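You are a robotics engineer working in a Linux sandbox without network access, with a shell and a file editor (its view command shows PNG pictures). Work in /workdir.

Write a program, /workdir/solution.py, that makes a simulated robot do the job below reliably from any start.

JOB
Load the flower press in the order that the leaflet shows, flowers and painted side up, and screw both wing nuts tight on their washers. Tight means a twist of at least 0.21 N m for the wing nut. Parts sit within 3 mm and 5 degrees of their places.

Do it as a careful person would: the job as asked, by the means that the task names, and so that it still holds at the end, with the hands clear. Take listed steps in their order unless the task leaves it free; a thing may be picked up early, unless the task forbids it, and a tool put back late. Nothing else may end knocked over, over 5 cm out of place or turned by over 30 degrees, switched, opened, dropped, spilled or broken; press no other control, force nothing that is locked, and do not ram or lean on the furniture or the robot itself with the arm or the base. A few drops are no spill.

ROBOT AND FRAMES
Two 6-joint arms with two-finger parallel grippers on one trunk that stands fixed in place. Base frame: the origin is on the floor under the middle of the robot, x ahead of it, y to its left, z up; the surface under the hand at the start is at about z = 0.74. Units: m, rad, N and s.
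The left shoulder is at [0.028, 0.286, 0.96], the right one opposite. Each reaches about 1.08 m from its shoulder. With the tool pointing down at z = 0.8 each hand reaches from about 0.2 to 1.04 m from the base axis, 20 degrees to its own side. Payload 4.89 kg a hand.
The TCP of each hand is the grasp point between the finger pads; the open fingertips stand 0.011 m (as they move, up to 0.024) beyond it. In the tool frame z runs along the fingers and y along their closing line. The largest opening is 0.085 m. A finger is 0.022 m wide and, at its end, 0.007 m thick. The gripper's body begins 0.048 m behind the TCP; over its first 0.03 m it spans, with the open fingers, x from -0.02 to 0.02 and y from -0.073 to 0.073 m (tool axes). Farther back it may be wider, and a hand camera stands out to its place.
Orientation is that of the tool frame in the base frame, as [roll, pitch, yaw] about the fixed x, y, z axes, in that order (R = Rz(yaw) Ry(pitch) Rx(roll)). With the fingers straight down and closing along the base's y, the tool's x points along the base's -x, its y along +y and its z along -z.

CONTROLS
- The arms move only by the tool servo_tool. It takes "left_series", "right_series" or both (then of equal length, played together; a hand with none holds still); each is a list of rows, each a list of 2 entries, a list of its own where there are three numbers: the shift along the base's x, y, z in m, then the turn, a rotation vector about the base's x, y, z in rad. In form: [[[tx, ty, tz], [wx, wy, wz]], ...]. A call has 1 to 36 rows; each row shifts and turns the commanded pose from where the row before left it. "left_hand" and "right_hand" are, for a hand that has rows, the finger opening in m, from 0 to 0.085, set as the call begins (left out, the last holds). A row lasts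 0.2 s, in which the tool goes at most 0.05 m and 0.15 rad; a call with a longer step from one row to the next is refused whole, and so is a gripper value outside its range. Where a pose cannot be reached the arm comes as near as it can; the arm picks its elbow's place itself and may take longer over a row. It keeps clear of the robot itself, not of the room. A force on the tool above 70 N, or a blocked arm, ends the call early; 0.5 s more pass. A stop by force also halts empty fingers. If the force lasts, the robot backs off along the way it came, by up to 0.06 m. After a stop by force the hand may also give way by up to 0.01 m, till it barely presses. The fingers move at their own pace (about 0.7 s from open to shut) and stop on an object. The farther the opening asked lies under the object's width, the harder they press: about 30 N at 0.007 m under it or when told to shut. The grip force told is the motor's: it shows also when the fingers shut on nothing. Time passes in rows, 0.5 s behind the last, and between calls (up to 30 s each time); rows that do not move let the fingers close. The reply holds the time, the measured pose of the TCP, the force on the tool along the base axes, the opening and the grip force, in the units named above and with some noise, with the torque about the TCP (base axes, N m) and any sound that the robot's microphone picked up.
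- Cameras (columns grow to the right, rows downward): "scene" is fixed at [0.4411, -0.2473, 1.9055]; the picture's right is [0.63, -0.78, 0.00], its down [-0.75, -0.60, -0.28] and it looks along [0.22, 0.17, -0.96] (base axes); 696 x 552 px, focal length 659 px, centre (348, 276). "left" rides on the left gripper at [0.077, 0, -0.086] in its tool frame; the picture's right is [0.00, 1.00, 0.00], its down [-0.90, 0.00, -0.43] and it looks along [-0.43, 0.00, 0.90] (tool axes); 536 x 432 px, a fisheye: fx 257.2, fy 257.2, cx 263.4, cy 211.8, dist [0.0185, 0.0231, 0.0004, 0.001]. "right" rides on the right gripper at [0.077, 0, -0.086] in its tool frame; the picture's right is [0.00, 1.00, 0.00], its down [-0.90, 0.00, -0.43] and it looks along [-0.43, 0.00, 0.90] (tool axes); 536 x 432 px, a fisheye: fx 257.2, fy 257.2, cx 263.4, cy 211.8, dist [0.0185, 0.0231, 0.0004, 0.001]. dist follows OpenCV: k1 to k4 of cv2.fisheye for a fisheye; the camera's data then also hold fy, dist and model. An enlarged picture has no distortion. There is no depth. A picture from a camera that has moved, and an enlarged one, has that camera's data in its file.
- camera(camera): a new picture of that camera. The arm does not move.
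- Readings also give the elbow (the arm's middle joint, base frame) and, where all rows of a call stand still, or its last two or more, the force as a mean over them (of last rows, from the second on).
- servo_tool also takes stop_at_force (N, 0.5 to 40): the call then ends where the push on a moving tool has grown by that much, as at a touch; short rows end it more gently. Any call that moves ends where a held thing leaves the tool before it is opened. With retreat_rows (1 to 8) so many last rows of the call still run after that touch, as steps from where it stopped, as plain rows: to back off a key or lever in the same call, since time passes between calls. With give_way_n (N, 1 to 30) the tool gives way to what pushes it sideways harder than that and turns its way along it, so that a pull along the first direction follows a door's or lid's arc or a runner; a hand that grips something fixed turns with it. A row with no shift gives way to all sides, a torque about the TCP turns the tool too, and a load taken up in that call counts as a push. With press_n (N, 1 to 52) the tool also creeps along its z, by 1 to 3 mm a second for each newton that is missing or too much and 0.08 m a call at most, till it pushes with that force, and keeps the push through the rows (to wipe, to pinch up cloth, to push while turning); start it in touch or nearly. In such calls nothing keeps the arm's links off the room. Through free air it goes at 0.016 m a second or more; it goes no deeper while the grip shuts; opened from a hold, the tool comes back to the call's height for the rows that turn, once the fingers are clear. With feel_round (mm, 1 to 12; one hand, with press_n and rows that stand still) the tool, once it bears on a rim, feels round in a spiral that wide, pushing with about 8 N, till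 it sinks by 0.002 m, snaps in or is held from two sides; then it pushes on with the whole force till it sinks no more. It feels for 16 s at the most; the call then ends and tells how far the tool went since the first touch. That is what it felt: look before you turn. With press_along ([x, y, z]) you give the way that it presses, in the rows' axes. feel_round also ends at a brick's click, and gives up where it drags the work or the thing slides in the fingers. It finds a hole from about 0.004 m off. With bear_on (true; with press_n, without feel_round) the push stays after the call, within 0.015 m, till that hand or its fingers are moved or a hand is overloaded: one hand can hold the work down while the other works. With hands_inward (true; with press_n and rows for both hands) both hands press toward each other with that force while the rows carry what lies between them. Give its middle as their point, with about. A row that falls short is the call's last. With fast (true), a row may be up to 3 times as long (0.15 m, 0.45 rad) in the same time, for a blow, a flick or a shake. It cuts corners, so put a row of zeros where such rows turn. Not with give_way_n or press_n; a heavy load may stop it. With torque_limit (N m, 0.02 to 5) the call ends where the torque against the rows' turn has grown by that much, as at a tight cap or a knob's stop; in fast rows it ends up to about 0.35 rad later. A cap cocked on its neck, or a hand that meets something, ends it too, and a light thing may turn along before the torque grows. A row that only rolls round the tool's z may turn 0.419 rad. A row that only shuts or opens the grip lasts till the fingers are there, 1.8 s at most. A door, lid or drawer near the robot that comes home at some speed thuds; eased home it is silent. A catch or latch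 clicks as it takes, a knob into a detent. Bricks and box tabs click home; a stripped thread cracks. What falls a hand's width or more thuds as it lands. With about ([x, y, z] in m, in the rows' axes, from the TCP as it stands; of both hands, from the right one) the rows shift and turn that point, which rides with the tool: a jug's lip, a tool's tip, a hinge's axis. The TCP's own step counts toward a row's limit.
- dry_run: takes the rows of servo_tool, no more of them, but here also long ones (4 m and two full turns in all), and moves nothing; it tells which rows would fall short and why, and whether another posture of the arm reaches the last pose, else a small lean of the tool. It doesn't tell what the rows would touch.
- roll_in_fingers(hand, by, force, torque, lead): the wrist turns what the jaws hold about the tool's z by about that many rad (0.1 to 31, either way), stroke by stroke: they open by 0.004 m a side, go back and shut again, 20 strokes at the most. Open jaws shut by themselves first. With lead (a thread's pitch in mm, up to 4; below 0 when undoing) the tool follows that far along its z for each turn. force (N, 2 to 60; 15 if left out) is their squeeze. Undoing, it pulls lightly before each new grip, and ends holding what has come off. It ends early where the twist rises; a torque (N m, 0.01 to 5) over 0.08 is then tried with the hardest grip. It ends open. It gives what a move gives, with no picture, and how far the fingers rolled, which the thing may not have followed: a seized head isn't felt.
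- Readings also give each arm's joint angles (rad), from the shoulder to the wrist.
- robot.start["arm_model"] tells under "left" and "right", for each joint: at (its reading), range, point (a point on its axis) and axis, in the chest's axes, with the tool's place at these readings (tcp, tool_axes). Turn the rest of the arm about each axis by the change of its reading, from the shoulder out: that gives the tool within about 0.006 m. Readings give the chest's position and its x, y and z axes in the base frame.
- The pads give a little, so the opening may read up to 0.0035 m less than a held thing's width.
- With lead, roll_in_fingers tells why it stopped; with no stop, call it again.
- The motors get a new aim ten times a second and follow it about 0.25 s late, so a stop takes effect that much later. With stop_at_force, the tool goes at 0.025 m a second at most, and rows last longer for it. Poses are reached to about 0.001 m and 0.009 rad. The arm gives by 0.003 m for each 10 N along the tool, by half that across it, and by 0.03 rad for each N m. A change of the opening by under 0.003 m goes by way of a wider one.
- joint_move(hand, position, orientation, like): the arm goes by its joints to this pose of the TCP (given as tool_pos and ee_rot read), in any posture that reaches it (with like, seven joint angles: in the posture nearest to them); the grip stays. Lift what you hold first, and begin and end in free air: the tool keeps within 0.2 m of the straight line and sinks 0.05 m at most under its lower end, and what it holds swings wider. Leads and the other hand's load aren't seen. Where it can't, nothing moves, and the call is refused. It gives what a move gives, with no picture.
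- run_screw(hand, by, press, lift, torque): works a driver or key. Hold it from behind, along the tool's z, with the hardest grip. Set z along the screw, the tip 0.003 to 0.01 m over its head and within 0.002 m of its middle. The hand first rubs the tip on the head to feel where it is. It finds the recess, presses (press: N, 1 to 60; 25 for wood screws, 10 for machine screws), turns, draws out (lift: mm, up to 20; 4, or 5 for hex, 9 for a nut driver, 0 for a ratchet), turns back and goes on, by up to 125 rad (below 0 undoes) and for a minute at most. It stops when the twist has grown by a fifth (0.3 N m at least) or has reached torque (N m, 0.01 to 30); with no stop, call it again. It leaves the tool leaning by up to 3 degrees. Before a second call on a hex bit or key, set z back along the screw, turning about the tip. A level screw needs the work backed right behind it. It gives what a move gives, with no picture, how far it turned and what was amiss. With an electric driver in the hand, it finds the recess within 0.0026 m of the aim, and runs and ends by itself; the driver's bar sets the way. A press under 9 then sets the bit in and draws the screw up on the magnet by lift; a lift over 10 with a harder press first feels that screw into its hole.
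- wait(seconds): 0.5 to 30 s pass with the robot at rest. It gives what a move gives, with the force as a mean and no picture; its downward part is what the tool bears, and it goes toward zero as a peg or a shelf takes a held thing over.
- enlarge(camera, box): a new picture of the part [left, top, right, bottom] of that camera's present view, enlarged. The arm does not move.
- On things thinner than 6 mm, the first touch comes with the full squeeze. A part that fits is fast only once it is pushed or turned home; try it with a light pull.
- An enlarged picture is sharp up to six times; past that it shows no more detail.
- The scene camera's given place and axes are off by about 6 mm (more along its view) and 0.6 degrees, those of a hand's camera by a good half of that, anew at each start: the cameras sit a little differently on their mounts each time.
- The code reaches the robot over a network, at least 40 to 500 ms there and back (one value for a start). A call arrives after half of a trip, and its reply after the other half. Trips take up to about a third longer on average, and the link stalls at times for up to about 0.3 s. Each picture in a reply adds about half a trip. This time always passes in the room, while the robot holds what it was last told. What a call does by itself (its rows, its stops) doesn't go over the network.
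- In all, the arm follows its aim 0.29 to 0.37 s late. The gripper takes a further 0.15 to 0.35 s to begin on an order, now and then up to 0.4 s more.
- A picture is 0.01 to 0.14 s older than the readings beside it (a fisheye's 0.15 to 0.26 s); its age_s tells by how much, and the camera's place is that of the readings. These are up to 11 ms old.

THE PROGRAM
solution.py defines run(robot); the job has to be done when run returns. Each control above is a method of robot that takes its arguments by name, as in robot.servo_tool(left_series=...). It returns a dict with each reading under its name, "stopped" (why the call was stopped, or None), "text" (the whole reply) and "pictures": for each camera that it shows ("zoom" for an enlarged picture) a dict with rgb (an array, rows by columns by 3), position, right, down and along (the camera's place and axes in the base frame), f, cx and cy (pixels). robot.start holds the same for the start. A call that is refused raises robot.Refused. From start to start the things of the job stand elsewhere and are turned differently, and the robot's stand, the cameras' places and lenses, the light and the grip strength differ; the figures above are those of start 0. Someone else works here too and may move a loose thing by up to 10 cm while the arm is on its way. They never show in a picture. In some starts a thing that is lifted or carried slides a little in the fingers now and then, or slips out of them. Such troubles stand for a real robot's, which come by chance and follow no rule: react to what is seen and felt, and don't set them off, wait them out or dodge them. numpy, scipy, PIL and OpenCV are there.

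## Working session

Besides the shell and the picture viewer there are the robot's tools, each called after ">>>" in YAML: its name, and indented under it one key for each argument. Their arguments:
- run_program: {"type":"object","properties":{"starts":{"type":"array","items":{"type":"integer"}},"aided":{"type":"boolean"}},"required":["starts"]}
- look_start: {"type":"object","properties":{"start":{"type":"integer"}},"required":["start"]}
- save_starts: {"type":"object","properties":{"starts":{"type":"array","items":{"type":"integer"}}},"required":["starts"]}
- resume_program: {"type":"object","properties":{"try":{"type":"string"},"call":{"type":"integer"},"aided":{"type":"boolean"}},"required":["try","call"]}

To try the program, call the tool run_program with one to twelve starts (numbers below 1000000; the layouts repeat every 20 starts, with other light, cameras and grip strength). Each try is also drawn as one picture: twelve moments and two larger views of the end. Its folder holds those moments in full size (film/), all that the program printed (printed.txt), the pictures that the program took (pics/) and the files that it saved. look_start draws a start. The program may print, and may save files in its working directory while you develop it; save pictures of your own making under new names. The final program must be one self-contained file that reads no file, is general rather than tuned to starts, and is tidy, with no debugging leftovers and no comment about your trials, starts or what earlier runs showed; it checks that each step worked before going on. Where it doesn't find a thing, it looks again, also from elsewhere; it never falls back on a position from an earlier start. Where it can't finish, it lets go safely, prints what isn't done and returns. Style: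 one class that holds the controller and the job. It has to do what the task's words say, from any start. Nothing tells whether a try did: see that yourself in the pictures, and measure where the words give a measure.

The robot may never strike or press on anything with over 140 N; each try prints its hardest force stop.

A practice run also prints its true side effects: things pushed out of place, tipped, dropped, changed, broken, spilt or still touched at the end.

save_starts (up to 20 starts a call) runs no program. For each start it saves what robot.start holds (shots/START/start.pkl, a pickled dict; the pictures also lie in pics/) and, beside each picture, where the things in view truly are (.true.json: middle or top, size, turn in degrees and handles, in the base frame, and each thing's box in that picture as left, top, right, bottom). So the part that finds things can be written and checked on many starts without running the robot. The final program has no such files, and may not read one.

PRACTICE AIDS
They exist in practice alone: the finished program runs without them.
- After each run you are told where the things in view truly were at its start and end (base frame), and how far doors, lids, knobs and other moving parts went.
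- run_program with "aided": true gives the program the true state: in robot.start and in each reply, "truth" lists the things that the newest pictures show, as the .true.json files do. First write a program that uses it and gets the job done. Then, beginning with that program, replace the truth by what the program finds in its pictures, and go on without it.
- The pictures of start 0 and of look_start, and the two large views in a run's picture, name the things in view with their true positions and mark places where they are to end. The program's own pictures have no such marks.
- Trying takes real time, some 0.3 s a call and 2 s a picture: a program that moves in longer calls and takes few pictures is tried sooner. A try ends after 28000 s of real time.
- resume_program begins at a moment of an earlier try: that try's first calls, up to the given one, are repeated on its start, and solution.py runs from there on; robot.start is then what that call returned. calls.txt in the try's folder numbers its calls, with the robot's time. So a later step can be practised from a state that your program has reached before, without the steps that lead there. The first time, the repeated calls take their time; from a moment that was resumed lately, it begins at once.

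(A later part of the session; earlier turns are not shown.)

```bash
cd /workdir; sed -n 1,520p dev/main.py
```

```text
"""Load the flower press in the leaflet's order and screw both wing nuts tight."""
import time
from collections import namedtuple
from itertools import islice, product

import cv2
import numpy as np
from scipy.spatial.transform import Rotation

# Steps 2 to 9 of the leaflet, from the bottom up; washers and wing nuts follow.
LAYERS = ("spacer", "flower blotter", "pink blotter", "spacer",
          "flower blotter", "pink blotter", "spacer", "top board")

# The kit's measures (m). A thing's pose is that of its top face, a nut's that of its hub's top.
TABLE_Z = 0.74
BASE_SIZE = (0.190, 0.090)
BASE_Z = TABLE_Z + 0.016
BASE_BEVEL = 0.0006
BOLT_X = 0.070
BOLT_LENGTH = 0.0445
BOLT_TIP_RADIUS = 0.002
SHEET_SIZE = (0.168, 0.054)
SHEET_HOLE_RADIUS = 0.00375
WASHER_RADIUS = 0.00895
HUB_RADIUS = 0.00646
BORE_RADIUS = 0.00336
WING_WIDTH = 0.0028
WING_CORNERS = ((0.0155, 0.001), (0.0161, 0.00725), (0.0138, 0.00935), (0.0103, 0.0094))
THICKNESS = {"spacer": 0.004, "flower blotter": 0.002, "pink blotter": 0.002, "top board": 0.009,
             "washer": 0.0016, "wing nut": 0.008}
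TRAY_REST_Z = TABLE_Z + 0.0215

# Hues as (log red/green, log green/blue), the grey table being (0, 0).
HUE = {"spacer": (0.31, 0.36), "pink blotter": (0.39, -0.14)}
WOOD_EDGE = np.array([1.0, 0.0, -1.0])

# Screwing: the twist aimed at (N m), the push that keeps the base from turning along (N),
# and the headings between which the wrist strokes.
TWIST = 0.30
HOLD_DOWN = 22
STROKE_START, STROKE_END = 1.5, 1.5 - np.pi
WING_PLAY = 0.3

SIDE = {"left": 1, "right": -1}
REACH = 0.895
TRAVEL_Z = 0.845
ARM_GIVE = 0.0003
STILL = [[0.0, 0.0, 0.0], [0.0, 0.0, 0.0]]
FINGERS_DOWN = np.diag([-1.0, 1, -1, 1])
FIXED = 1e-6
ALL_YAWS = np.radians(np.arange(-90, 90, 3))

Edges = namedtuple("Edges", "points part pixels across found")


class Setback(Exception):
    """A step did not go as it should and has to be started afresh."""


# ---------------------------------------------------------------- geometry

def frame(position=(0, 0, 0), yaw=0.0):
    return nudge(np.r_[position, 0, 0, yaw])


def nudge(step):
    """The pose given by a shift and a rotation vector."""
    pose = np.eye(4)
    pose[:3, :3] = cv2.Rodrigues(np.array(step[3:6], float))[0]
    pose[:3, 3] = step[:3]
    return pose


def tool_frame(position, yaw=0.0):
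    """Fingers down, closing across the heading yaw, the camera behind them."""
    return frame(position, yaw) @ FINGERS_DOWN


def eye_over(point, tool_z, yaw=0.0):
    """The tool pose at that height that puts the camera straight over a point."""
    return tool_frame((point[0] + 0.077 * np.cos(yaw), point[1] + 0.077 * np.sin(yaw), tool_z), yaw)


def step_between(start, end):
    """Shift and rotation vector, in base axes, that lead from one pose to another."""
    turn = Rotation.from_matrix(end[:3, :3] @ start[:3, :3].T).as_rotvec()
    return np.r_[end[:3, 3] - start[:3, 3], turn]


def shifted(pose, shift):
    return frame(shift) @ pose


def at_height(pose, z):
    return shifted(pose, (0, 0, z - pose[2, 3]))


def apply(pose, points):
    return np.asarray(points) @ pose[:3, :3].T + pose[:3, 3]


def inverse(pose):
    return np.linalg.inv(pose)


def distance(one, other):
    return np.linalg.norm(one[:3, 3] - other[:3, 3])


def yaw_of(pose):
    return np.arctan2(pose[1, 0], pose[0, 0])


def heading_of(tool):
    return yaw_of(-tool)


def tilt_of(pose):
    return np.arccos(min(1.0, abs(pose[2, 2])))


def facing(pose, yaw):
    """A symmetric thing's pose, turned half round if it then points nearer to yaw."""
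    return pose if np.cos(yaw_of(pose) - yaw) >= 0 else pose @ frame(yaw=np.pi)


def fingertip(opening):
    """How far the fingertips stand beyond the TCP."""
    return np.interp(opening, [0.018, 0.032, 0.054, 0.068, 0.085], [0.0243, 0.0232, 0.0201, 0.0166, 0.011])


def rows_through(poses, pace):
    """Rows that lead from pose to pose in straight lines, by at most pace (m) each."""
    rows = []
    for start, end in zip(poses, poses[1:]):
        step = step_between(start, end)
        count = int(np.ceil(max(1, np.linalg.norm(step[:3]) / pace, np.linalg.norm(step[3:]) / 0.14)))
        rows += [(step / count).reshape(2, 3).tolist()] * count
    return rows


def rolling_rows(angle, pace):
    count = int(np.ceil(max(1, abs(angle) / pace)))
    return [[[0.0, 0.0, 0.0], [0.0, 0.0, float(angle / count)]]] * count


# ---------------------------------------------------------------- pictures

def project(view, points, camera=None):
    """Pixels at which a view shows points of the base frame."""
    camera = view["camera"] if camera is None else camera
    x, y, z = np.moveaxis((np.asarray(points) - camera[:3, 3]) @ camera[:3, :3], -1, 0)
    if view["dist"] is None:
        scale = 1 / np.maximum(z, 1e-6)
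    else:
        radius = np.hypot(x, y)
        angle = np.arctan2(radius, z)
        scale = angle * np.polyval(np.r_[view["dist"][::-1], 1], angle ** 2) / np.maximum(radius, 1e-12)
    return np.stack([x * scale, y * scale], -1) * view["focal"] + view["centre"]


def sample(image, pixels):
    pixels = np.asarray(pixels, np.float32)
    return cv2.remap(image, pixels[..., 0], pixels[..., 1], cv2.INTER_LINEAR)


def covered(view, pose, size=SHEET_SIZE):
    """The view with one more rectangle that hides what lies behind it."""
    return dict(view, covers=view["covers"] + [(pose, size)])


def in_sight(view, points, margin=3):
    """Which points lie in the picture, behind neither the gripper nor a cover."""
    pixels = project(view, points)
    height, width = view["image"].shape[:2]
    clear = np.all((pixels > margin) & (pixels < np.array([width, height]) - 1 - margin), -1)
    if view["dist"] is not None:
        clear &= np.linalg.norm(pixels - view["centre"], axis=-1) < 0.535 * width
    to_tool = inverse(view["tool"])
    eye = apply(to_tool, view["camera"][:3, 3])
    ray = apply(to_tool, points) - eye
    spare = 0.55 / view["focal"][0]
    for x in (0.011 + spare, 0.0, -0.011 - spare):
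        share = (x - eye[0]) / np.minimum(ray[..., 0], -1e-9)
        y, z = np.abs(eye[1] + share * ray[..., 1]), eye[2] + share * ray[..., 2]
        finger = (z < fingertip(view["opening"]) + spare) & (y > view["opening"] / 2 - spare) & (y < 0.08)
        clear &= ~((share < 1) & (finger | (z < -0.052)))
    for pose, size in view["covers"]:
        eye = apply(inverse(pose), view["camera"][:3, 3])
        ray = apply(inverse(pose), points) - eye
        hit = eye[:2] - ray[..., :2] * (eye[2] / np.minimum(ray[..., 2:], -1e-9))
        clear &= np.any(np.abs(hit) > np.array(size) / 2 + 0.0008, -1)
    return clear


def tones(rgb):
    """Lightness and the two hue numbers of each pixel."""
    logs = np.log(rgb + 6)
    return logs.mean(-1), logs[..., 0] - logs[..., 1], logs[..., 1] - logs[..., 2]


def likeness(rgb, kind):
    """How much each pixel looks like the top of that kind of thing, from 0 to 1."""
    light, red, yellow = tones(rgb)
    if kind in HUE:
        return np.exp(-(red - HUE[kind][0]) ** 2 / (2 * 0.07 ** 2) - (yellow - HUE[kind][1]) ** 2 / (2 * 0.13 ** 2))
    if kind == "base":
        return np.clip((red - 0.1) / 0.1, 0, 1) * np.clip((yellow - 0.08) / 0.1, 0, 1)
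    if kind == "top board":
        return np.clip(-7.4 * red - 0.4, 0, 1) * (yellow > 0.05)
    if kind == "wing nut":
        return np.clip((yellow - 0.6 * np.maximum(red, 0.2) - 0.2) / 0.3, 0, 1) * (red > -0.05) * (light > 3.3)
    grey = np.exp(-(red ** 2 + yellow ** 2) / (2 * 0.1 ** 2))
    if kind == "flower blotter":
        petal = ((yellow < -0.25) | (yellow > 0.8)) & (light > 4)
        return np.maximum(grey * np.clip((light - 4.9) / 0.35, 0, 1), petal)
    return grey


def find_rectangles(view, kind, size, near, radius, yaws, pixel, least):
    """Level rectangles round near that stand out in their kind's colour, the clearest first.

    Of the base only the margin counts that the stack leaves free, and it has the table round it.
    """
    def box_sum(layers, size):
        box = tuple(2 * round(side / pixel / 2 - 0.5) + 1 for side in size)
        return cv2.boxFilter(layers, -1, box, normalize=False), np.prod(box)

    half = round((radius + 0.6 * size[0] + 0.01) / pixel)
    steps = np.arange(-half, half + 1) * pixel
    places = np.stack(np.broadcast_arrays(steps[None, :], steps[:, None], 0.0), -1) + near
    rgb = sample(view["image"], project(view, places))
    seen = in_sight(view, places) & (rgb.max(-1) > 30)
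    inside = likeness(rgb, kind)
    around = 1 - likeness(rgb, "table") if kind == "base" else inside
    layers = np.dstack([inside * seen, seen, around * seen]).astype(np.float32)
    best, best_yaw = np.zeros(seen.shape, np.float32), np.zeros(seen.shape)
    for yaw in yaws:
        turn = cv2.getRotationMatrix2D((half, half), np.degrees(yaw), 1)
        turned = cv2.warpAffine(layers, turn, seen.shape)
        inner, inner_area = box_sum(turned, size)
        ring, ring_area = box_sum(turned, np.add(size, 0.016))
        ring, ring_area = ring - inner, ring_area - inner_area
        if kind == "base":
            stack, stack_area = box_sum(turned, SHEET_SIZE)
            inner, inner_area = inner - stack, inner_area - stack_area
        contrast = (inner[..., 0] / np.maximum(inner[..., 1], 0.8 * inner_area)
                    - ring[..., 2] / np.maximum(ring[..., 1], 1)) * (ring[..., 1] > 0.5 * ring_area)
        contrast = cv2.warpAffine(contrast.astype(np.float32), turn, seen.shape,
                                  flags=cv2.INTER_LINEAR | cv2.WARP_INVERSE_MAP)
        best_yaw[contrast > best] = yaw
        best = np.maximum(best, contrast)
    best[(np.linalg.norm(places - near, axis=-1) > radius) | (places[..., 0] > 0.86)] = 0
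    while best.max() > least:
        _, peak, _, (column, row) = cv2.minMaxLoc(best)
        pose = frame(places[row, column], best_yaw[row, column])
        yield pose, peak
        best[np.all(np.abs(apply(inverse(pose), places)[..., :2]) < np.add(size, 0.01) * 0.7, -1)] = 0


# ---------------------------------------------------------------- outlines
# An outline is a list of parts for a given eye; a part holds points with their
# outward and lengthwise directions.

def rectangle_sides(size, z=0.0):
    sides = []
    for sign in (-1, 1):
        sides.append([(x, sign * size[1] / 2, z, 0, sign, 0, 1, 0, 0)
                      for x in np.linspace(-1, 1, 41) * (size[0] / 2 - 0.006)])
        sides.append([(sign * size[0] / 2, y, z, sign, 0, 0, 0, 1, 0)
                      for y in np.linspace(-1, 1, 21) * (size[1] / 2 - 0.006)])
    return [np.reshape(side, (-1, 3, 3)) for side in sides]


def circle(radius, count, centre=(0, 0, 0), hole=False):
    angle = (np.arange(count) + 0.5) * 2 * np.pi / count
    out = np.c_[np.cos(angle), np.sin(angle), 0 * angle]
    return np.stack([centre + radius * out, -out if hole else out, np.cross([0, 0, 1], out)], 1)


def faces(part, eye):
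    """Where the wall under an edge is turned to the eye."""
    return np.sum((eye - part[:, 0]) * part[:, 1], -1) > 0


def base_outline(eye):
    return [side[~faces(side, eye)] for side in rectangle_sides(np.array(BASE_SIZE) - BASE_BEVEL, -BASE_BEVEL)]


def sheet_outline(kind):
    """Sides and holes. A blotter's wall has the colour of its top, so there the lower edge shows."""
    def outline(eye):
        parts = rectangle_sides(SHEET_SIZE) + [circle(SHEET_HOLE_RADIUS, 16, (x, 0, 0), hole=True)
                                               for x in (-BOLT_X, BOLT_X)]
        for part in parts:
            part[faces(part, eye), 0, 2] = -THICKNESS[kind] * ("blotter" in kind)
        return parts
    return outline


def bolt_outline(eye):
    return np.split(circle(BOLT_TIP_RADIUS, 32), 4)


def washer_outline(eye):
    parts = []
    for top in (circle(WASHER_RADIUS, 64), circle(BORE_RADIUS, 32, hole=True)):
        top[faces(top, eye), 0, 2] = -THICKNESS["washer"]
        parts += [top[top[:, 0, 0] < 0], top[top[:, 0, 0] > 0]]
    return parts


def nut_outline(eye):
    """From above: the hub's rim to both sides of the wings, the bore and the wings' flanks."""
    rim = circle(HUB_RADIUS, 48)
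    flanks = [(end * x, side * WING_WIDTH / 2, 0.007, 0, side, 0, 1, 0, 0)
              for end, side, x in product((-1, 1), (-1, 1), np.linspace(0.009, 0.0145, 5))]
    return [rim[rim[:, 0, 1] > 0.0025], rim[rim[:, 0, 1] < -0.0025],
            circle(BORE_RADIUS, 24, hole=True), np.reshape(flanks, (-1, 3, 3))]


def held_nut_outline(eye):
    """What shows between shut fingers: the corners of both wings and the hub's foot."""
    def corners(end, chosen):
        return np.reshape([(end * x, y, z, end, 0, 0, 0, 1, 0)
                           for x, z in chosen for y in (-0.0005, 0, 0.0005)], (-1, 3, 3))
    foot = circle(HUB_RADIUS, 64, (0, 0, -THICKNESS["wing nut"]))
    return [corners(-1, WING_CORNERS[:3]), corners(1, WING_CORNERS[2:]),
            foot[(foot[:, 0, 0] < -0.003) & (np.abs(foot[:, 0, 1]) > 0.0022)]]


# ---------------------------------------------------------------- edge fitting

def find_edges(view, outline, pose, reach, falling=None):
    """Look across an outline for the picture's edges, reach pixels to either side.

    With falling, only edges count where that mix of colours drops outward.
    Returns None if too little of the outline is in sight.
    """
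    parts = outline(apply(inverse(pose), view["camera"][:3, 3]))
    edge, part = np.concatenate(parts), np.repeat(np.arange(len(parts)), [len(part) for part in parts])
    shown = in_sight(view, apply(pose, edge[:, 0]), reach + 3)
    edge, part = edge[shown], part[shown]
    if len(edge) < 12:
        return None
    pixels = project(view, apply(pose, edge[:, 0]))
    outward, along = (project(view, apply(pose, edge[:, 0] + 1e-4 * edge[:, k])) - pixels for k in (1, 2))
    along /= np.linalg.norm(along, axis=1, keepdims=True)
    across = along[:, ::-1] * [1, -1]
    across *= np.where(np.sum(across * outward, 1, keepdims=True) < 0, -1, 1)
    steps = np.arange(-reach - 1.5, reach + 1.6, 0.5)
    lines = pixels[:, None] + across[:, None] * steps[:, None]
    profile = sum(sample(view["smooth"], lines + k * along[:, None]) for k in (-1.2, 0, 1.2)) / 3
    slope, steps = profile[:, 4:] - profile[:, :-4], steps[3:-3]
    strength = np.linalg.norm(slope, axis=2) if falling is None else np.maximum(-slope @ falling, 0)
    before, here, after = strength[:, :-2], strength[:, 1:-1], strength[:, 2:]
    merit = np.sqrt(here) * (here >= before) * (here > after) * np.exp(-0.5 * (steps / reach) ** 2)
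    pick = np.arange(len(edge)), np.argmax(merit, 1)
    bend = np.minimum(before[pick] - 2 * here[pick] + after[pick], -1e-6)
    offset = steps[pick[1]] + 0.25 * (before[pick] - after[pick]) / bend
    return Edges(edge[:, 0], part, pixels + across * offset[:, None], across, (merit[pick] > 0) & (here[pick] > 6))


def edge_misses(view, edges, pose, camera=None):
    """How many pixels the outline at a pose lies beside each edge that was found."""
    beside = project(view, apply(pose, edges.points), camera) - edges.pixels
    return np.sum(beside * edges.across, 1)[edges.found]


def robust_solve(misses, spread, scale, start=0.0):
    """The step that makes misses small, outliers aside, each part kept to about its spread."""
    spread = np.asarray(spread, float)
    step = start / spread
    for _ in range(5):
        miss = misses(step * spread)
        slopes = np.stack([(misses((step + 1e-3 * unit) * spread) - miss) / 1e-3
                           for unit in np.eye(len(step))], 1)
        weighted = slopes.T / (scale ** 2 + miss ** 2)
        step -= np.linalg.solve(weighted @ slopes + np.eye(len(step)), weighted @ miss + step)
    return step * spread


def fit_outline(view, outline, start, spread, reaches, falling=None, parts=3):
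    """Move a pose till its outline lies on the picture's edges.

    Returns the pose and its support: the mean share that lies on edges, over the parts in sight,
    of which there should be at least so many.
    """
    pose, step = start, np.zeros(6)
    for reach in reaches:
        edges = find_edges(view, outline, pose, reach, falling)
        if edges is None or edges.found.sum() < 12:
            return start, 0.0
        step = robust_solve(lambda step: edge_misses(view, edges, start @ nudge(step)), spread, reach / 5, step)
        pose = start @ nudge(step)
    on_edge = np.abs(edge_misses(view, edges, pose)) < (0.7 if view["dist"] is not None else 1.2)
    counts = np.bincount(edges.part)
    shares = np.bincount(edges.part[edges.found], on_edge, len(counts))[counts >= 6] / counts[counts >= 6]
    return pose, shares.sum() / max(len(shares), parts)


def best_fit(view, outline, starts, spread, reaches, parts=3):
    """The best supported of the fits from several starts; a later one has to be clearly better."""
    best = (starts[0], 0.0)
    for start in starts:
        fit = fit_outline(view, outline, start, spread, reaches, parts=parts)
        if fit[1] > best[1] + 0.06:
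            best = fit
        if best[1] > 0.82:
            break
    return best


def tipped(view, pose):
    """Poses of a sheet that look much like this level one: lower or higher, and aslant."""
    ray = pose[:3, 3] - view["camera"][:3, 3]
    return [shifted(pose, ray * rise / ray[2]) @ nudge((0, 0, 0, roll, pitch, 0))
            for roll, pitch, rise in product((0, -0.35, 0.35), (0, -0.2, 0.2), (0, -0.015, 0.02))]


def slid(pose, shifts, sinks, pitches):
    """Poses that a held thing may have slid to, the nearest first."""
    slides = sorted(product(shifts, sinks, pitches), key=lambda s: abs(s[0]) + abs(s[1]) + 0.03 * abs(s[2]))
    return [pose @ nudge((x, 0, -z, 0, pitch, 0)) for x, z, pitch in slides]


class FlowerPress:
    """The controller and the job. One hand works at a time while the other waits aside."""

    def __init__(self, robot):
        self.robot = robot
        self.state = robot.start
        self.hand = "left"
        self.mount = {hand: np.eye(4) for hand in SIDE}
        self.balance = {hand: self.grey_balance(hand) for hand in SIDE}
        self.base = None
        self.stack = 0.0
        self.held = None
        self.source = None
        self.trail = None

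    def note(self, *words):
        pass

    # ------------------------------------------------------------ moving

    def reading(self, name):
        return self.state[f"{self.hand}_{name}"]

    def tool(self):
        pose = frame(self.reading("tool_pos"))
        pose[:3, :3] = Rotation.from_euler("xyz", self.reading("ee_rot")).as_matrix()
        return pose

    def from_shoulder(self, pose, hand):
        """The level way from an arm's first axis to a pose."""
        axis = np.add(self.robot.start["arm_model"][hand]["point"][0], self.robot.start["chest position"])
        return pose[:2, 3] - axis[:2]

    def stretch(self, pose, hand):
        return np.linalg.norm(self.from_shoulder(pose, hand))

    def servo(self, rows, grip=None, **options):
        """Play rows; returns why they were stopped, or None."""
        if grip is not None:
            options[self.hand + "_hand"] = float(grip)
        for first in range(0, len(rows), 36):
            self.state = self.robot.servo_tool(**{self.hand + "_series": rows[first:first + 36]}, **options)
            if self.state["stopped"]:
                self.note("stopped:", self.state["stopped"][:90], self.reading("tool_pos"))
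                break
        if self.held is not None and "left the tool" in (self.state["stopped"] or ""):
            self.lose_hold()
        return self.state["stopped"]

    def move(self, *poses, pace=0.04, grip=None):
        """Go through free air in straight lines."""
        stopped = self.servo(rows_through([self.tool(), *poses], pace) + [STILL], grip)
        if stopped or distance(self.tool(), poses[-1]) > 0.012:
            raise Setback(stopped or "a pose is out of reach")

    def travel(self, pose, grip=None):
        """Go to a pose by way of a height at which nothing stands in the way."""
        if self.tool()[2, 3] < TRAVEL_Z - 0.008:
            self.move(at_height(self.tool(), TRAVEL_Z), pace=0.025)
        here, high = self.tool(), at_height(pose, max(TRAVEL_Z, pose[2, 3]))
        route = [high, pose] if pose[2, 3] < TRAVEL_Z else [pose]
        if abs(heading_of(here) - heading_of(pose)) > 2.5:
            route.insert(0, tool_frame((here[:3, 3] + high[:3, 3]) / 2, (heading_of(here) + heading_of(pose)) / 2))
        self.move(*route, grip=grip)

    def carry(self, place):
        """Lift the held thing, gently at first, and take it to a place, with the fingertips above the bolts."""
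        thing, goal = self.tool() @ self.held, place @ inverse(self.held)
        clear = BASE_Z + BOLT_LENGTH + fingertip(self.reading("width")) + 0.005 + 0.04 * tilt_of(goal)
        place = shifted(place, (0, 0, max(0, clear - goal[2, 3])))
        free = at_height(thing, np.clip(place[2, 3], thing[2, 3], thing[2, 3] + 0.012))
        high = frame(np.r_[thing[:2, 3], max(thing[2, 3], place[2, 3])], yaw_of(thing))
        half = frame((high[:3, 3] + place[:3, 3]) / 2, (yaw_of(high) + yaw_of(place)) / 2)
        route = [pose @ inverse(self.held) for pose in (thing, free, high, half, place)]
        if self.servo(rows_through(route[:2], 0.006) + rows_through(route[1:], 0.04) + [STILL]):
            raise Setback(self.state["stopped"])

    def lower(self, z, pace, force):
        """Go straight down to a height or to a touch; returns how far above it the tool stays."""
        self.servo(rows_through([self.tool(), at_height(self.tool(), z)], pace), stop_at_force=force)
        return self.tool()[2, 3] - z

    def settle(self, pose, within, lever=0.0):
        """Correct the aim till the measured tool stands at the pose; lever is the held thing's half length."""
        for attempt in range(8):
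            miss = step_between(self.tool(), pose)
            off = np.linalg.norm(miss[:2]) + lever * abs(miss[5])
            arrived = off < within * (1 + attempt / 6) and abs(miss[2]) < 0.0015
            if arrived or np.linalg.norm(self.reading("wrist_force")) > 4:
                break
            share = 1.0 if np.linalg.norm(miss[:3]) > 0.003 else 0.8
            if self.servo(rows_through([np.eye(4), nudge(share * miss)], 0.02)):
                raise Setback(self.state["stopped"])
        self.note("settled", attempt, np.round(miss * 1000, 1))
```

```bash
cd /workdir; sed -n 520,1060p dev/main.py
```

```text
        self.note("settled", attempt, np.round(miss * 1000, 1))

    def grip(self, opening):
        self.servo([STILL], opening)

    def park(self):
        self.travel(tool_frame((0.46, SIDE[self.hand] * 0.44, 1.0)))

    def use(self, hand):
        if hand != self.hand:
            self.park()
            self.hand = hand

    # ------------------------------------------------------------ looking

    def grey_balance(self, hand):
        """The gains that make the table a mid grey."""
        rgb = self.robot.start["pictures"][hand]["rgb"].astype(np.float32)
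        light, red, yellow = tones(rgb)
        grey = (np.abs(red) < 0.15) & (np.abs(yellow) < 0.15) & (light > 4.3)
        height, width = grey.shape
        part = np.s_[:height * 3 // 5, width // 5:-width // 5]
        return (145 / np.median(rgb[part][grey[part]], axis=0)).astype(np.float32)

    def as_view(self, picture):
        given = np.eye(4)
        given[:3] = np.c_[picture["right"], picture["down"], picture["along"], picture["position"]]
        image = picture["rgb"].astype(np.float32) * self.balance[self.hand]
        return {"image": image, "smooth": cv2.GaussianBlur(image, (0, 0), 0.7),
                "given": given, "camera": given @ self.mount[self.hand],
                "focal": np.array([picture["f"], picture.get("fy", picture["f"])]),
                "centre": np.array([picture["cx"], picture["cy"]]) - 0.5,
                "dist": np.array(picture["dist"]) if picture.get("model") == "fisheye" else None,
                "tool": self.tool(), "opening": self.reading("width"), "covers": []}

    def look(self):
        time.sleep(0.2)
        self.state = {**self.state, **self.robot.camera(camera=self.hand)}
        return self.as_view(self.state["pictures"][self.hand])

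    def look_from(self, pose):
        """A view from a pose, or from as near to it as the arm reaches; an empty hand opens wide."""
        way = self.from_shoulder(pose, self.hand)
        beyond = max(0, np.linalg.norm(way) - REACH + 0.3 * (pose[2, 3] - TRAVEL_Z))
        self.travel(shifted(pose, np.r_[-beyond * way / np.linalg.norm(way), 0]), 0.085 if self.held is None else None)
        return self.look()

    def look_closely(self, view, point, half=45):
        """An enlarged picture of a point that the view shows."""
        height, width = view["image"].shape[:2]
        x, y = np.clip(project(view, point), half, [width - half, height - half]).astype(int).tolist()
        reply = self.robot.enlarge(camera=self.hand, box=[x - half, y - half, x + half, y + half])
        return self.as_view(reply["pictures"]["zoom"])

    # ------------------------------------------------------------ the base

    def top(self, above=0.0):
        """The pose of the stack's top face, or of a place above it."""
        return self.base @ frame((0, 0, self.stack + above))

    def bolt(self, end):
        return self.base @ frame((end * BOLT_X, 0, BOLT_LENGTH))

    def fit_base(self, view, pose, sides, sink=FIXED, reaches=(10, 6, 3, 2)):
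        """The base's pose near a guess, or None unless so many of its sides show there."""
        view = covered(view, pose @ frame((0, 0, self.stack)))
        pose, support = fit_outline(view, base_outline, pose, [0.004, 0.004, sink, FIXED, FIXED, 0.04],
                                    reaches, WOOD_EDGE, sides)
        self.note("base", np.round(pose[:3, 3], 4), round(yaw_of(pose), 4), "support", round(support, 2), sides)
        return pose if support > 0.7 else None

    def spot_base(self, view, rough, sides):
        """The base's pose within a few centimetres of a rough one, or None."""
        yaws = yaw_of(rough) + np.radians(np.arange(-6, 7, 2))
        for pose, _ in find_rectangles(view, "base", BASE_SIZE, rough[:3, 3], 0.03, yaws, 0.002, 0.3):
            return self.fit_base(view, pose, sides, 0.005)
        return None

    def look_over(self, base, x):
        """A view from straight above a point of the base's middle line, the base across the picture."""
        heading = yaw_of(facing(base @ frame(yaw=np.pi / 2), 0.6 * SIDE[self.hand]))
        return self.look_from(eye_over(apply(base, (x, 0, 0)), TRAVEL_Z + 0.005, heading))

    def search_base(self):
        """Look over the table for the base and make sure of both its ends from close by."""
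        for x, y in ((0.63, 0.0), (0.47, 0.0), (0.72, 0.0), (0.62, 0.14), (0.62, -0.14), (0.45, 0.14), (0.45, -0.14)):
            view = self.look_from(eye_over((x, y), 1.0))
            found = find_rectangles(view, "base", BASE_SIZE, np.array([x, y, BASE_Z]), 0.28, ALL_YAWS, 0.002, 0.45)
            for pose, contrast in islice(found, 2):
                self.note("base contrast", round(contrast, 2))
                pose = facing(pose, 0.0 if self.base is None else yaw_of(self.base))
                pose = self.spot_base(self.look_over(pose, -BOLT_X), pose, 3)
                if pose is not None and self.fit_base(self.look_over(pose, BOLT_X), pose, 3, 0.005) is not None:
                    self.base = at_height(pose, BASE_Z)
                    return
        raise Setback("the press base is not in sight")

    def calibrate(self, hand):
        """Find how a hand's camera sits on its mount, from views of the base from several sides."""
        self.use(hand)
        self.search_base()
        sightings = []
        for yaw, back, tool_z in ((1.45, 0.03, 0.85), (0.7, 0.05, 0.94), (0.0, 0.05, 0.87),
                                  (-0.7, 0.0, 0.93), (-1.45, 0.02, 0.85)):
            view = self.look_from(eye_over(self.base[:3, 3], tool_z, yaw * SIDE[hand]) @ frame((back, 0, 0)))
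            pose = self.spot_base(view, self.base, 2)
            if pose is None:
                raise Setback("the press base has moved")
            sightings.append((view, find_edges(view, base_outline, pose, 2, WOOD_EDGE)))

        def misses(step):
            base = self.base @ frame(step[6:9], step[9])
            return np.concatenate([edge_misses(view, edges, base, view["given"] @ nudge(step))
                                   for view, edges in sightings])

        spread = [0.005] * 3 + [0.007] * 3 + [0.01, 0.01, 0.00005, 0.05]
        step = np.zeros(len(spread))
        for scale in (10, 2, 0.5, 0.3):
            step = robust_solve(misses, spread, scale, step)
        self.note("calibration", self.hand, np.round(step * 1000, 2), "median miss", np.median(np.abs(misses(step))), np.mean(np.abs(misses(step)) < 0.6))
        if np.mean(np.abs(misses(step)) < 0.6) < 0.85:
            raise Setback("the views of the press base do not agree")
        self.mount[hand] = nudge(step)
        self.base = self.base @ frame((step[6], step[7], 0), step[9])

    def inspect(self, x):
        """Measure the base from above a point of it, searching for it if it has moved; returns the view."""
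        for _ in range(2):
            view = self.look_over(self.base, x)
            pose = self.fit_base(view, self.base, 3)
            if pose is not None:
                self.base = pose
                return view
            self.search_base()
        raise Setback("the press base cannot be measured")

    def measure_bolt(self, end):
        view = self.inspect(end * BOLT_X)
        rough = self.bolt(end)
        starts = [shifted(rough, (x, y, 0)) for x, y in product((0, -0.0012, 0.0012), repeat=2)]
        tip, support = best_fit(self.look_closely(view, rough[:3, 3]), bolt_outline, starts,
                                [0.001, 0.001, FIXED, FIXED, FIXED, FIXED], (8, 5, 3), 4)
        self.note("bolt", np.round(tip[:3, 3], 4), np.round((tip - rough)[:3, 3] * 1000, 2), "support", round(support, 2))
        return (tip if support > 0.7 else rough)[:3, 3]

    # ------------------------------------------------------------ finding loose things

    def spot(self, view, kind, near, radius):
        """Rough poses of things of a kind round the point near, the likeliest first."""
        close = radius < 0.1
        if kind in LAYERS:
            size, yaws, pixel, least = SHEET_SIZE, ALL_YAWS, 0.002, 0.3 if close else 0.4
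        elif kind == "washer":
            size, yaws, pixel, least = (0.013, 0.013), [0.0], 0.0005 if close else 0.001, 0.55
        else:
            size, yaws, pixel, least = (0.031, 0.007), ALL_YAWS[::2 if close else 5], 0.0005 if close else 0.001, 0.15
        found = list(islice(find_rectangles(view, kind, size, near, radius, yaws, pixel, 0.5 * least), 3))
        self.note(kind, [(np.round(p[:2, 3], 3).tolist(), round(yaw_of(p), 2), round(c, 2)) for p, c in found])
        return [pose for pose, contrast in found if contrast > least]

    def find(self, kind, hands):
        """Look over the table, first where a part was lost; the hand that finds one stays in use."""
        level = TABLE_Z + 0.012 if kind == "wing nut" else TRAY_REST_Z + THICKNESS[kind]
        spots = [(hand, (x, SIDE[hand] * y), 1.0, 0.36)
                 for x, y in ((0.57, 0.30), (0.68, 0.26), (0.43, 0.24)) for hand in hands]
        trail, self.trail = self.trail, None
        if trail is not None:
            spots.insert(0, (self.hand, trail.mean(0), 0.98, 0.26))
        for hand, (x, y), tool_z, radius in spots:
            self.use(hand)
            found = self.spot(self.look_from(eye_over((x, y), tool_z)), kind, np.array([x + 0.03, y, level]), radius)
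            if trail is not None:
                found.sort(key=lambda rough: np.linalg.norm(trail - rough[:2, 3], axis=1).min() > 0.04)
            for rough in found:
                if self.stretch(rough, hand) < REACH + 0.02 and not self.on_bolt(kind, rough):
                    thing = self.measure_sheet(kind, rough) if kind in LAYERS else self.measure_small(kind, rough)
                    if thing is not None:
                        return thing
        raise Setback(f"no {kind} is in sight")

    def on_bolt(self, kind, pose):
        """Whether a washer or a nut, seen at a rough pose, may be one that is already fitted."""
        return kind not in LAYERS and any(np.linalg.norm((pose - self.bolt(end))[:2, 3]) < 0.03 for end in (-1, 1))

    def measure_sheet(self, kind, rough):
        """A sheet from straight above, level or aslant; None if it does not show there."""
        for _ in range(3):
            rough = facing(rough, 0.0)
            view = self.look_from(tool_frame(np.r_[rough[:2, 3], TRAVEL_Z], yaw_of(rough)))
            found = self.spot(view, kind, rough[:3, 3], 0.04)
            if not found:
                return None
            before, rough = rough, facing(found[0], yaw_of(rough))
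            if distance(before, rough) < 0.015:
                break
        sheet, support = best_fit(view, sheet_outline(kind), tipped(view, rough),
                                  [0.004, 0.004, 0.008, 0.06, 0.05, 0.04], (10, 6, 3, 2), 5)
        self.note("sheet", np.round(sheet[:3, 3], 4), round(yaw_of(sheet), 3), "tilt", round(tilt_of(sheet), 3), "support", round(support, 2))
        if support < 0.72:
            return None
        return sheet if tilt_of(sheet) > 0.06 else frame(sheet[:3, 3], yaw_of(sheet))

    def measure_small(self, kind, rough):
        """A washer or a wing nut from straight above; None if it does not show there, lying level."""
        for _ in range(3):
            x, y = rough[:2, 3]
            near_leaflet = x > 0.6 and abs(y) < 0.42
            view = self.look_from(eye_over((x, y), TRAVEL_Z, 1.5 * SIDE[self.hand] * near_leaflet))
            found = self.spot(view, kind, rough[:3, 3], 0.04)
            if not found:
                return None
            before, rough = rough, found[0]
            if distance(before, rough) < 0.012:
                break
        return self.fit_small(view, kind, rough)

    def fit_small(self, view, kind, rough):
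        starts = [rough @ frame((x, y, 0)) for y, x in product((0, -0.0015, 0.0015), (0, -0.0015, 0.0015, -0.003, 0.003))]
        outline, turn = (washer_outline, FIXED) if kind == "washer" else (nut_outline, 0.1)
        pose, support = best_fit(self.look_closely(view, rough[:3, 3]), outline, starts,
                                 [0.003, 0.003, 0.01, FIXED, FIXED, turn], (14, 8, 4, 2), 4)
        self.note("small", kind, np.round(pose[:3, 3], 4), round(yaw_of(pose), 3), "support", round(support, 2))
        return pose if support > 0.6 else None

    # ------------------------------------------------------------ holding

    def take(self, thing, width, opening, depth, least, along=0.0):
        """Grip a thing across its width; returns False if the fingers cannot get down beside it.

        The fingertips go depth below its top face, or at least least where they meet something.
        """
        low_edge = min(apply(thing, (along, side * width / 2, 0))[2] for side in (-1, 1))
        grasp = tool_frame(np.r_[apply(thing, (along, 0, 0))[:2], low_edge + fingertip(width) - depth], yaw_of(thing))
        above = shifted(grasp, (0, 0, max(depth, 0.008) + 0.004 + width * abs(thing[2, 1])))
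        self.travel(above, grip=opening)
        self.settle(above, 0.0008, 0.04)
        short = self.lower(grasp[2, 3], 0.003, 3)
        if self.state["stopped"]:
            self.move(shifted(self.tool(), (0, 0, fingertip(width) - fingertip(opening))))
            short = self.tool()[2, 3] - grasp[2, 3]
        self.note("take short", round(short, 4))
        if depth - short < least:
            return False
        self.source = self.tool()
        self.grip(max(width - 0.008, 0))
        self.held = inverse(self.source) @ thing
        self.held[1, 3] = 0
        self.note("grip", self.reading("width"), self.reading("grasp_force"), self.reading("wrist_force"), np.round(self.held[:3, 3] * 1000, 2))
        self.check_hold(width)
        return True

    def grips(self, width):
        return max(0.85 * width - 0.002, 0.0012) < self.reading("width") < width + 0.002 and self.reading("grasp_force") > 5

    def check_hold(self, width):
        if not self.grips(width):
            self.lose_hold()

    def lose_hold(self):
        self.held = None
        self.trail = np.linspace(self.source[:2, 3], self.tool()[:2, 3], 20)
        raise Setback("the part has slipped out of the fingers")

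    def release(self, opening):
        self.held = None
        self.grip(opening)

    def let_go(self):
        """Put back what the fingers still hold, open them and lift the hand."""
        if self.held is not None:
            self.travel(shifted(self.source, (0, 0, 0.02)))
            self.settle(shifted(self.source, (0, 0, 0.016)), 0.0008)
            self.lower(self.source[2, 3], 0.003, 3)
        self.release(min(self.reading("width") + 0.01, 0.085))
        self.move(at_height(self.tool(), max(TRAVEL_Z, self.tool()[2, 3])), pace=0.02)

    def measure_held(self, kind):
        """See how the thing sits in the fingers; returns the view."""
        view = self.look()
        before = view["tool"] @ self.held
        if kind in LAYERS:
            self.check_hold(SHEET_SIZE[1])
            starts = slid(before, (0, -0.006, 0.006, -0.012, 0.012), (0, 0.005), (0, -0.1, 0.1))
            roll = 0.005
            if tilt_of(self.held) > 0.05:
                starts, roll = starts[:1] + tipped(view, view["tool"] @ frame(self.held[:3, 3]) @ FINGERS_DOWN), 0.05
            pose, support = best_fit(view, sheet_outline(kind), starts,
                                     [0.003, 0.0005, 0.003, roll, 0.05, 0.005], (5, 3, 2), 4)
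        else:
            width, outline = (2 * WASHER_RADIUS, washer_outline) if kind == "washer" else (WING_WIDTH, held_nut_outline)
            self.check_hold(width)
            starts = slid(before, (0, -0.001, 0.001, -0.002, 0.002), (0, 0.001, 0.003, 0.005), (0,))
            pose, support = best_fit(self.look_closely(view, before[:3, 3]), outline, starts,
                                     [0.001, 0.0003, 0.001, 0.005, 0.03, FIXED], (8, 5, 3), 2)
        self.note("held", np.round((inverse(view["tool"]) @ pose)[:3, 3] * 1000, 2), np.round(step_between(FINGERS_DOWN, inverse(view["tool"]) @ pose)[3:] * 1000), "support", round(support, 2))
        if support > 0.6:
            self.held = inverse(view["tool"]) @ pose
        return view

    # ------------------------------------------------------------ the layers

    def lay_sheet(self, kind):
        sheet = self.find(kind, sorted(SIDE, key=lambda hand: hand != self.hand))
        if not any(self.take(sheet, SHEET_SIZE[1], opening, THICKNESS[kind] + 0.009, 0.001, along)
                   for along, opening in ((0, 0.06), (0, 0.066), (-0.03, 0.062), (0.03, 0.062), (-0.055, 0.062), (0.055, 0.062))):
            raise Setback(f"the fingers cannot get round the {kind}")
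        self.thread_sheet(kind)
        self.lower(BASE_Z + self.stack + fingertip(SHEET_SIZE[1]) + 0.001, 0.005, 6)
        self.note("down", self.reading("tool_pos"), self.reading("wrist_force"))
        self.release(0.066)

    def thread_sheet(self, kind):
        """Bring the held sheet's holes over both bolts and a little way down them."""
        def place(gap, x=0.0, y=0.0):
            return facing(self.base, 0.0) @ frame((x, y, BOLT_LENGTH + gap + THICKNESS[kind]))

        for _ in range(4):
            self.carry(place(0.012, 0.005, 0.012))
            view = self.measure_held(kind)
            base = self.fit_base(covered(view, view["tool"] @ self.held), self.base, 1, reaches=(6, 3, 2))
            if base is None:
                raise Setback("the press base has moved")
            self.base = base
            self.settle(place(0.007) @ inverse(self.held), 0.0008, BOLT_X)
            short = self.lower((place(-0.008) @ inverse(self.held))[2, 3], 0.003, 4)
            sheet = self.measure_held(kind)["tool"] @ self.held
            self.note("in: short", round(short, 4))
            if max(apply(sheet, [(-BOLT_X, 0, 0), (BOLT_X, 0, 0)])[:, 2]) < place(-0.003)[2, 3]:
                return
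        raise Setback(f"the {kind} does not go onto the bolts")

    def sheet_lies(self, kind, laid):
        """Whether a sheet of this kind now tops the stack; if so it is counted.

        A spacer hardly stands out from the bare base, so one that was laid there needs less proof.
        """
        view = self.inspect(-0.06)
        place = self.top(THICKNESS[kind])
        sheet, support = fit_outline(view, sheet_outline(kind), place, [0.002, 0.002, 0.003, 0.02, 0.02, 0.02], (5, 3, 2), parts=5)
        face = apply(place, [(x, y, 0) for x in np.linspace(-0.06, 0.06, 25) for y in (-0.022, -0.017, 0.017, 0.022)])
        colour = likeness(sample(view["image"], project(view, face)[None]), kind).mean()
        self.note("placed", np.round(step_between(np.eye(4), inverse(place) @ sheet) * 1000, 1), "support", round(support, 2), "colour", round(colour, 2))
        lies = colour > 0.25 and (laid or support > 0.45 and np.linalg.norm((sheet - place)[:2, 3]) < 0.003)
        self.stack += THICKNESS[kind] * lies
        return lies

    # ------------------------------------------------------------ washers and nuts

    def fetch_small(self, kind, end):
        """Find a washer or a nut, by the hand nearer to its bolt if it can; returns it and the bolt's tip."""
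        thing = self.find(kind, sorted(SIDE, key=lambda hand: self.stretch(self.bolt(end), hand)))
        tip = self.measure_bolt(end)
        thing = self.measure_small(kind, thing)
        if thing is None:
            raise Setback(f"the {kind} is no longer where it was seen")
        return thing, tip

    def thread_small(self, kind, end, tip):
        """Bring the held washer or nut over a bolt's tip and down it."""
        def place(gap):
            return frame(tip + (0, 0, gap + THICKNESS[kind]), yaw) @ frame((shift, 0, 0))

        yaw = np.clip(heading_of(self.tool()), -1.5, 1.5)
        for shift in (0.0, 0.0, 0.001, -0.001, 0.0):
            self.carry(place(0.009))
            if not self.board_stays(self.measure_held(kind)):
                tip = self.measure_bolt(end)
                self.carry(place(0.009))
                self.measure_held(kind)
            self.settle(place(0.004) @ inverse(self.held), 0.0004)
            short = self.lower((place(-0.0075) @ inverse(self.held))[2, 3], 0.002, 2.5)
            self.note("in: short", round(short, 4))
            if short < 0.003:
                return
            self.carry(place(0.009))
            tip = self.measure_bolt(end)
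        raise Setback(f"the {kind} does not go onto the bolt")

    def board_stays(self, view):
        """Whether the top board shows where it was last measured."""
        board, support = fit_outline(view, lambda eye: rectangle_sides(SHEET_SIZE), self.top(),
                                     [0.002, 0.002, 0.0005, FIXED, FIXED, 0.02], (5, 3, 2), parts=2)
        self.note("board", np.round((board - self.top())[:3, 3] * 1000, 1), "support", round(support, 2))
        return support > 0.55 and distance(board, self.top()) < 0.0025

    def lay_washer(self, end):
        washer, tip = self.fetch_small("washer", end)
        if not self.take(frame(washer[:3, 3]), 2 * WASHER_RADIUS, 0.026, 0.008, 0.0008):
            raise Setback("the fingers cannot get round the washer")
        self.thread_small("washer", end, tip)
        self.lower(BASE_Z + self.stack + fingertip(0.018) + 0.001, 0.003, 6)
        self.release(0.03)

    def washer_lies(self, end, laid):
        view = self.inspect(end * BOLT_X)
        washer = self.fit_small(view, "washer", self.top(THICKNESS["washer"]) @ frame((end * BOLT_X, 0, 0)))
        return washer is not None and np.linalg.norm((washer - self.bolt(end))[:2, 3]) < 0.003

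    def start_nut(self, end):
        nut, tip = self.fetch_small("wing nut", end)
        nut = facing(nut, 0.9 * nut[1, 3])
        if not any(self.take(nut, WING_WIDTH, 0.008, -0.0015, -0.004, along) for along in (0, -0.009, 0.009)):
            raise Setback("the fingers cannot get round the wing nut")
        self.thread_small("wing nut", end, tip)
        self.release(0.042)

    def nut_on(self, end):
        """The nut that stands on a bolt, or None."""
        view = self.inspect(end * BOLT_X)
        for rough in self.spot(view, "wing nut", self.bolt(end)[:3, 3], 0.006):
            nut = self.fit_small(view, "wing nut", rough)
            if nut is not None and np.linalg.norm((nut - self.bolt(end))[:2, 3]) < 0.003:
                return nut
        return None

    def nut_stands(self, end, laid):
        return self.nut_on(end) is not None

    # ------------------------------------------------------------ screwing

    def ease_off(self):
        """Take back the push that the hand still exerts."""
        self.servo(rows_through([np.eye(4), frame((0, 0, ARM_GIVE * max(self.reading("wrist_force")[2], 0)))], 0.01))

    def hub_grasp(self, centre, yaw):
        """The tool pose for a hub, the fingertips clear of the washer."""
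        return tool_frame(np.r_[centre, self.top(THICKNESS["washer"] + 0.004)[2, 3] + fingertip(2 * HUB_RADIUS)], yaw)

    def grip_hub(self):
        self.grip(0.004)
        self.note("hub", self.reading("tool_pos"), round(heading_of(self.tool()), 2), self.reading("width"), self.reading("grasp_force"), self.reading("wrist_force"))
        if not self.grips(2 * HUB_RADIUS):
            raise Setback("the fingers do not hold the wing nut's hub")

    def regrip_hub(self, centre):
        """Open the fingers, turn them back by half a turn and shut them again."""
        self.ease_off()
        shift = rows_through([frame(self.tool()[:3, 3]), frame(self.hub_grasp(centre, 0)[:3, 3])], 0.005)
        self.servo([STILL] + rolling_rows(np.pi, 0.4) + shift, 0.042)
        self.grip_hub()

    def twist(self):
        """The torque with which the fingers bear on the nut, as a mean where it matters."""
        readings = [self.reading("wrist_torque")[2]]
        while len(readings) < 4 and not 0.12 < np.mean(readings) < TWIST - 0.07:
            self.state = self.robot.wait(seconds=0.5)
            readings.append(self.reading("wrist_torque")[2])
        self.note("twist", readings, self.reading("tool_pos"), round(heading_of(self.tool()), 2), self.reading("wrist_force"))
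        return np.mean(readings)

    def screw_down(self, end):
        """Run a nut down in half turns and tighten it in small steps."""
        self.use(min(SIDE, key=lambda hand: self.stretch(self.bolt(end), hand) - 0.2 * (hand == self.hand) * (self.stretch(self.bolt(end), hand) < REACH)))
        nut = self.nut_on(end)
        if nut is None:
            raise Setback("the wing nut does not stand on its bolt")
        centre = nut[:2, 3]
        grasp = self.hub_grasp(centre, yaw_of(facing(nut, 0.6)) - WING_PLAY)
        self.travel(shifted(grasp, (0, 0, 0.024)), 0.036)
        self.settle(shifted(grasp, (0, 0, 0.02)), 0.0006)
        if self.lower(grasp[2, 3], 0.005, 5) > 0.002:
            raise Setback("the fingers cannot get round the wing nut's hub")
        self.grip_hub()
        turned, seated = 0.0, False
        for _ in range(50):
            if heading_of(self.tool()) < STROKE_END + 0.1:
                self.regrip_hub(self.tool()[:2, 3])
            before = heading_of(self.tool())
            if seated:
                self.servo(rolling_rows(-0.12, 0.06) + [STILL], press_n=HOLD_DOWN, bear_on=True)
                twist = self.twist()
                if twist >= TWIST:
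                    break
                seated = twist > 0.06
            else:
                seated = bool(self.servo(rolling_rows(STROKE_END - before, 0.4 if turned < 8 * np.pi else 0.2),
                                         press_n=4 if turned < np.pi else HOLD_DOWN, torque_limit=0.15))
                self.note("stroke", self.reading("tool_pos"), round(heading_of(self.tool()), 2), self.reading("width"), self.reading("wrist_force"), self.reading("wrist_torque"))
            turned += before - heading_of(self.tool())
        else:
            raise Setback("the wing nut does not get tight")
        self.note("turned", turned / np.pi)
        self.ease_off()
        self.release(0.03)

    def nut_seated(self, end, tightened):
        """Whether a nut that took the twist sits on its washer."""
        nut = self.nut_on(end) if tightened else None
        return tightened

    # ------------------------------------------------------------ the job

    def attempt(self, act, check, subject):
        """Do a step till its check shows that it worked; returns what stood in its way, or None."""
        trouble, acted = None, False
        for _ in range(7):
            try:
                if trouble is not None:
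                    self.let_go()
                    if check(subject, acted):
                        return None
                acted = False
                act(subject)
                acted = True
                if check(subject, acted):
                    return None
                trouble, acted = "the part is not in its place", False
            except (Setback, self.robot.Refused) as setback:
                trouble = setback
            self.note("SETBACK", trouble)
        return trouble

    def steps(self):
        """Each step's name, what does it, what checks it and what it concerns."""
        for hand in ("right", "left"):
            yield f"finding the press with the {hand} hand", self.calibrate, lambda hand, done: done, hand
        for number, kind in enumerate(LAYERS, 1):
            yield f"layer {number} ({kind})", self.lay_sheet, self.sheet_lies, kind
        for number, end in enumerate((1, -1), 1):
            yield f"washer {number}", self.lay_washer, self.washer_lies, end
        for number, end in enumerate((1, -1), 1):
            yield f"setting on wing nut {number}", self.start_nut, self.nut_stands, end
            yield f"tightening wing nut {number}", self.screw_down, self.nut_seated, end

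    def do_job(self):
        steps = list(self.steps())
        for index, (name, *step) in enumerate(steps):
            self.note("STEP", name)
            trouble = self.attempt(*step)
            if trouble is not None:
                print(f"Stopped: {trouble}. Not done: " + ", ".join(name for name, *_ in steps[index:index + 1]))
                self.let_go()
                break
        else:
            print("The press is loaded and both wing nuts are tight.")
        self.park()


def run(robot):
    FlowerPress(robot).do_job()
```

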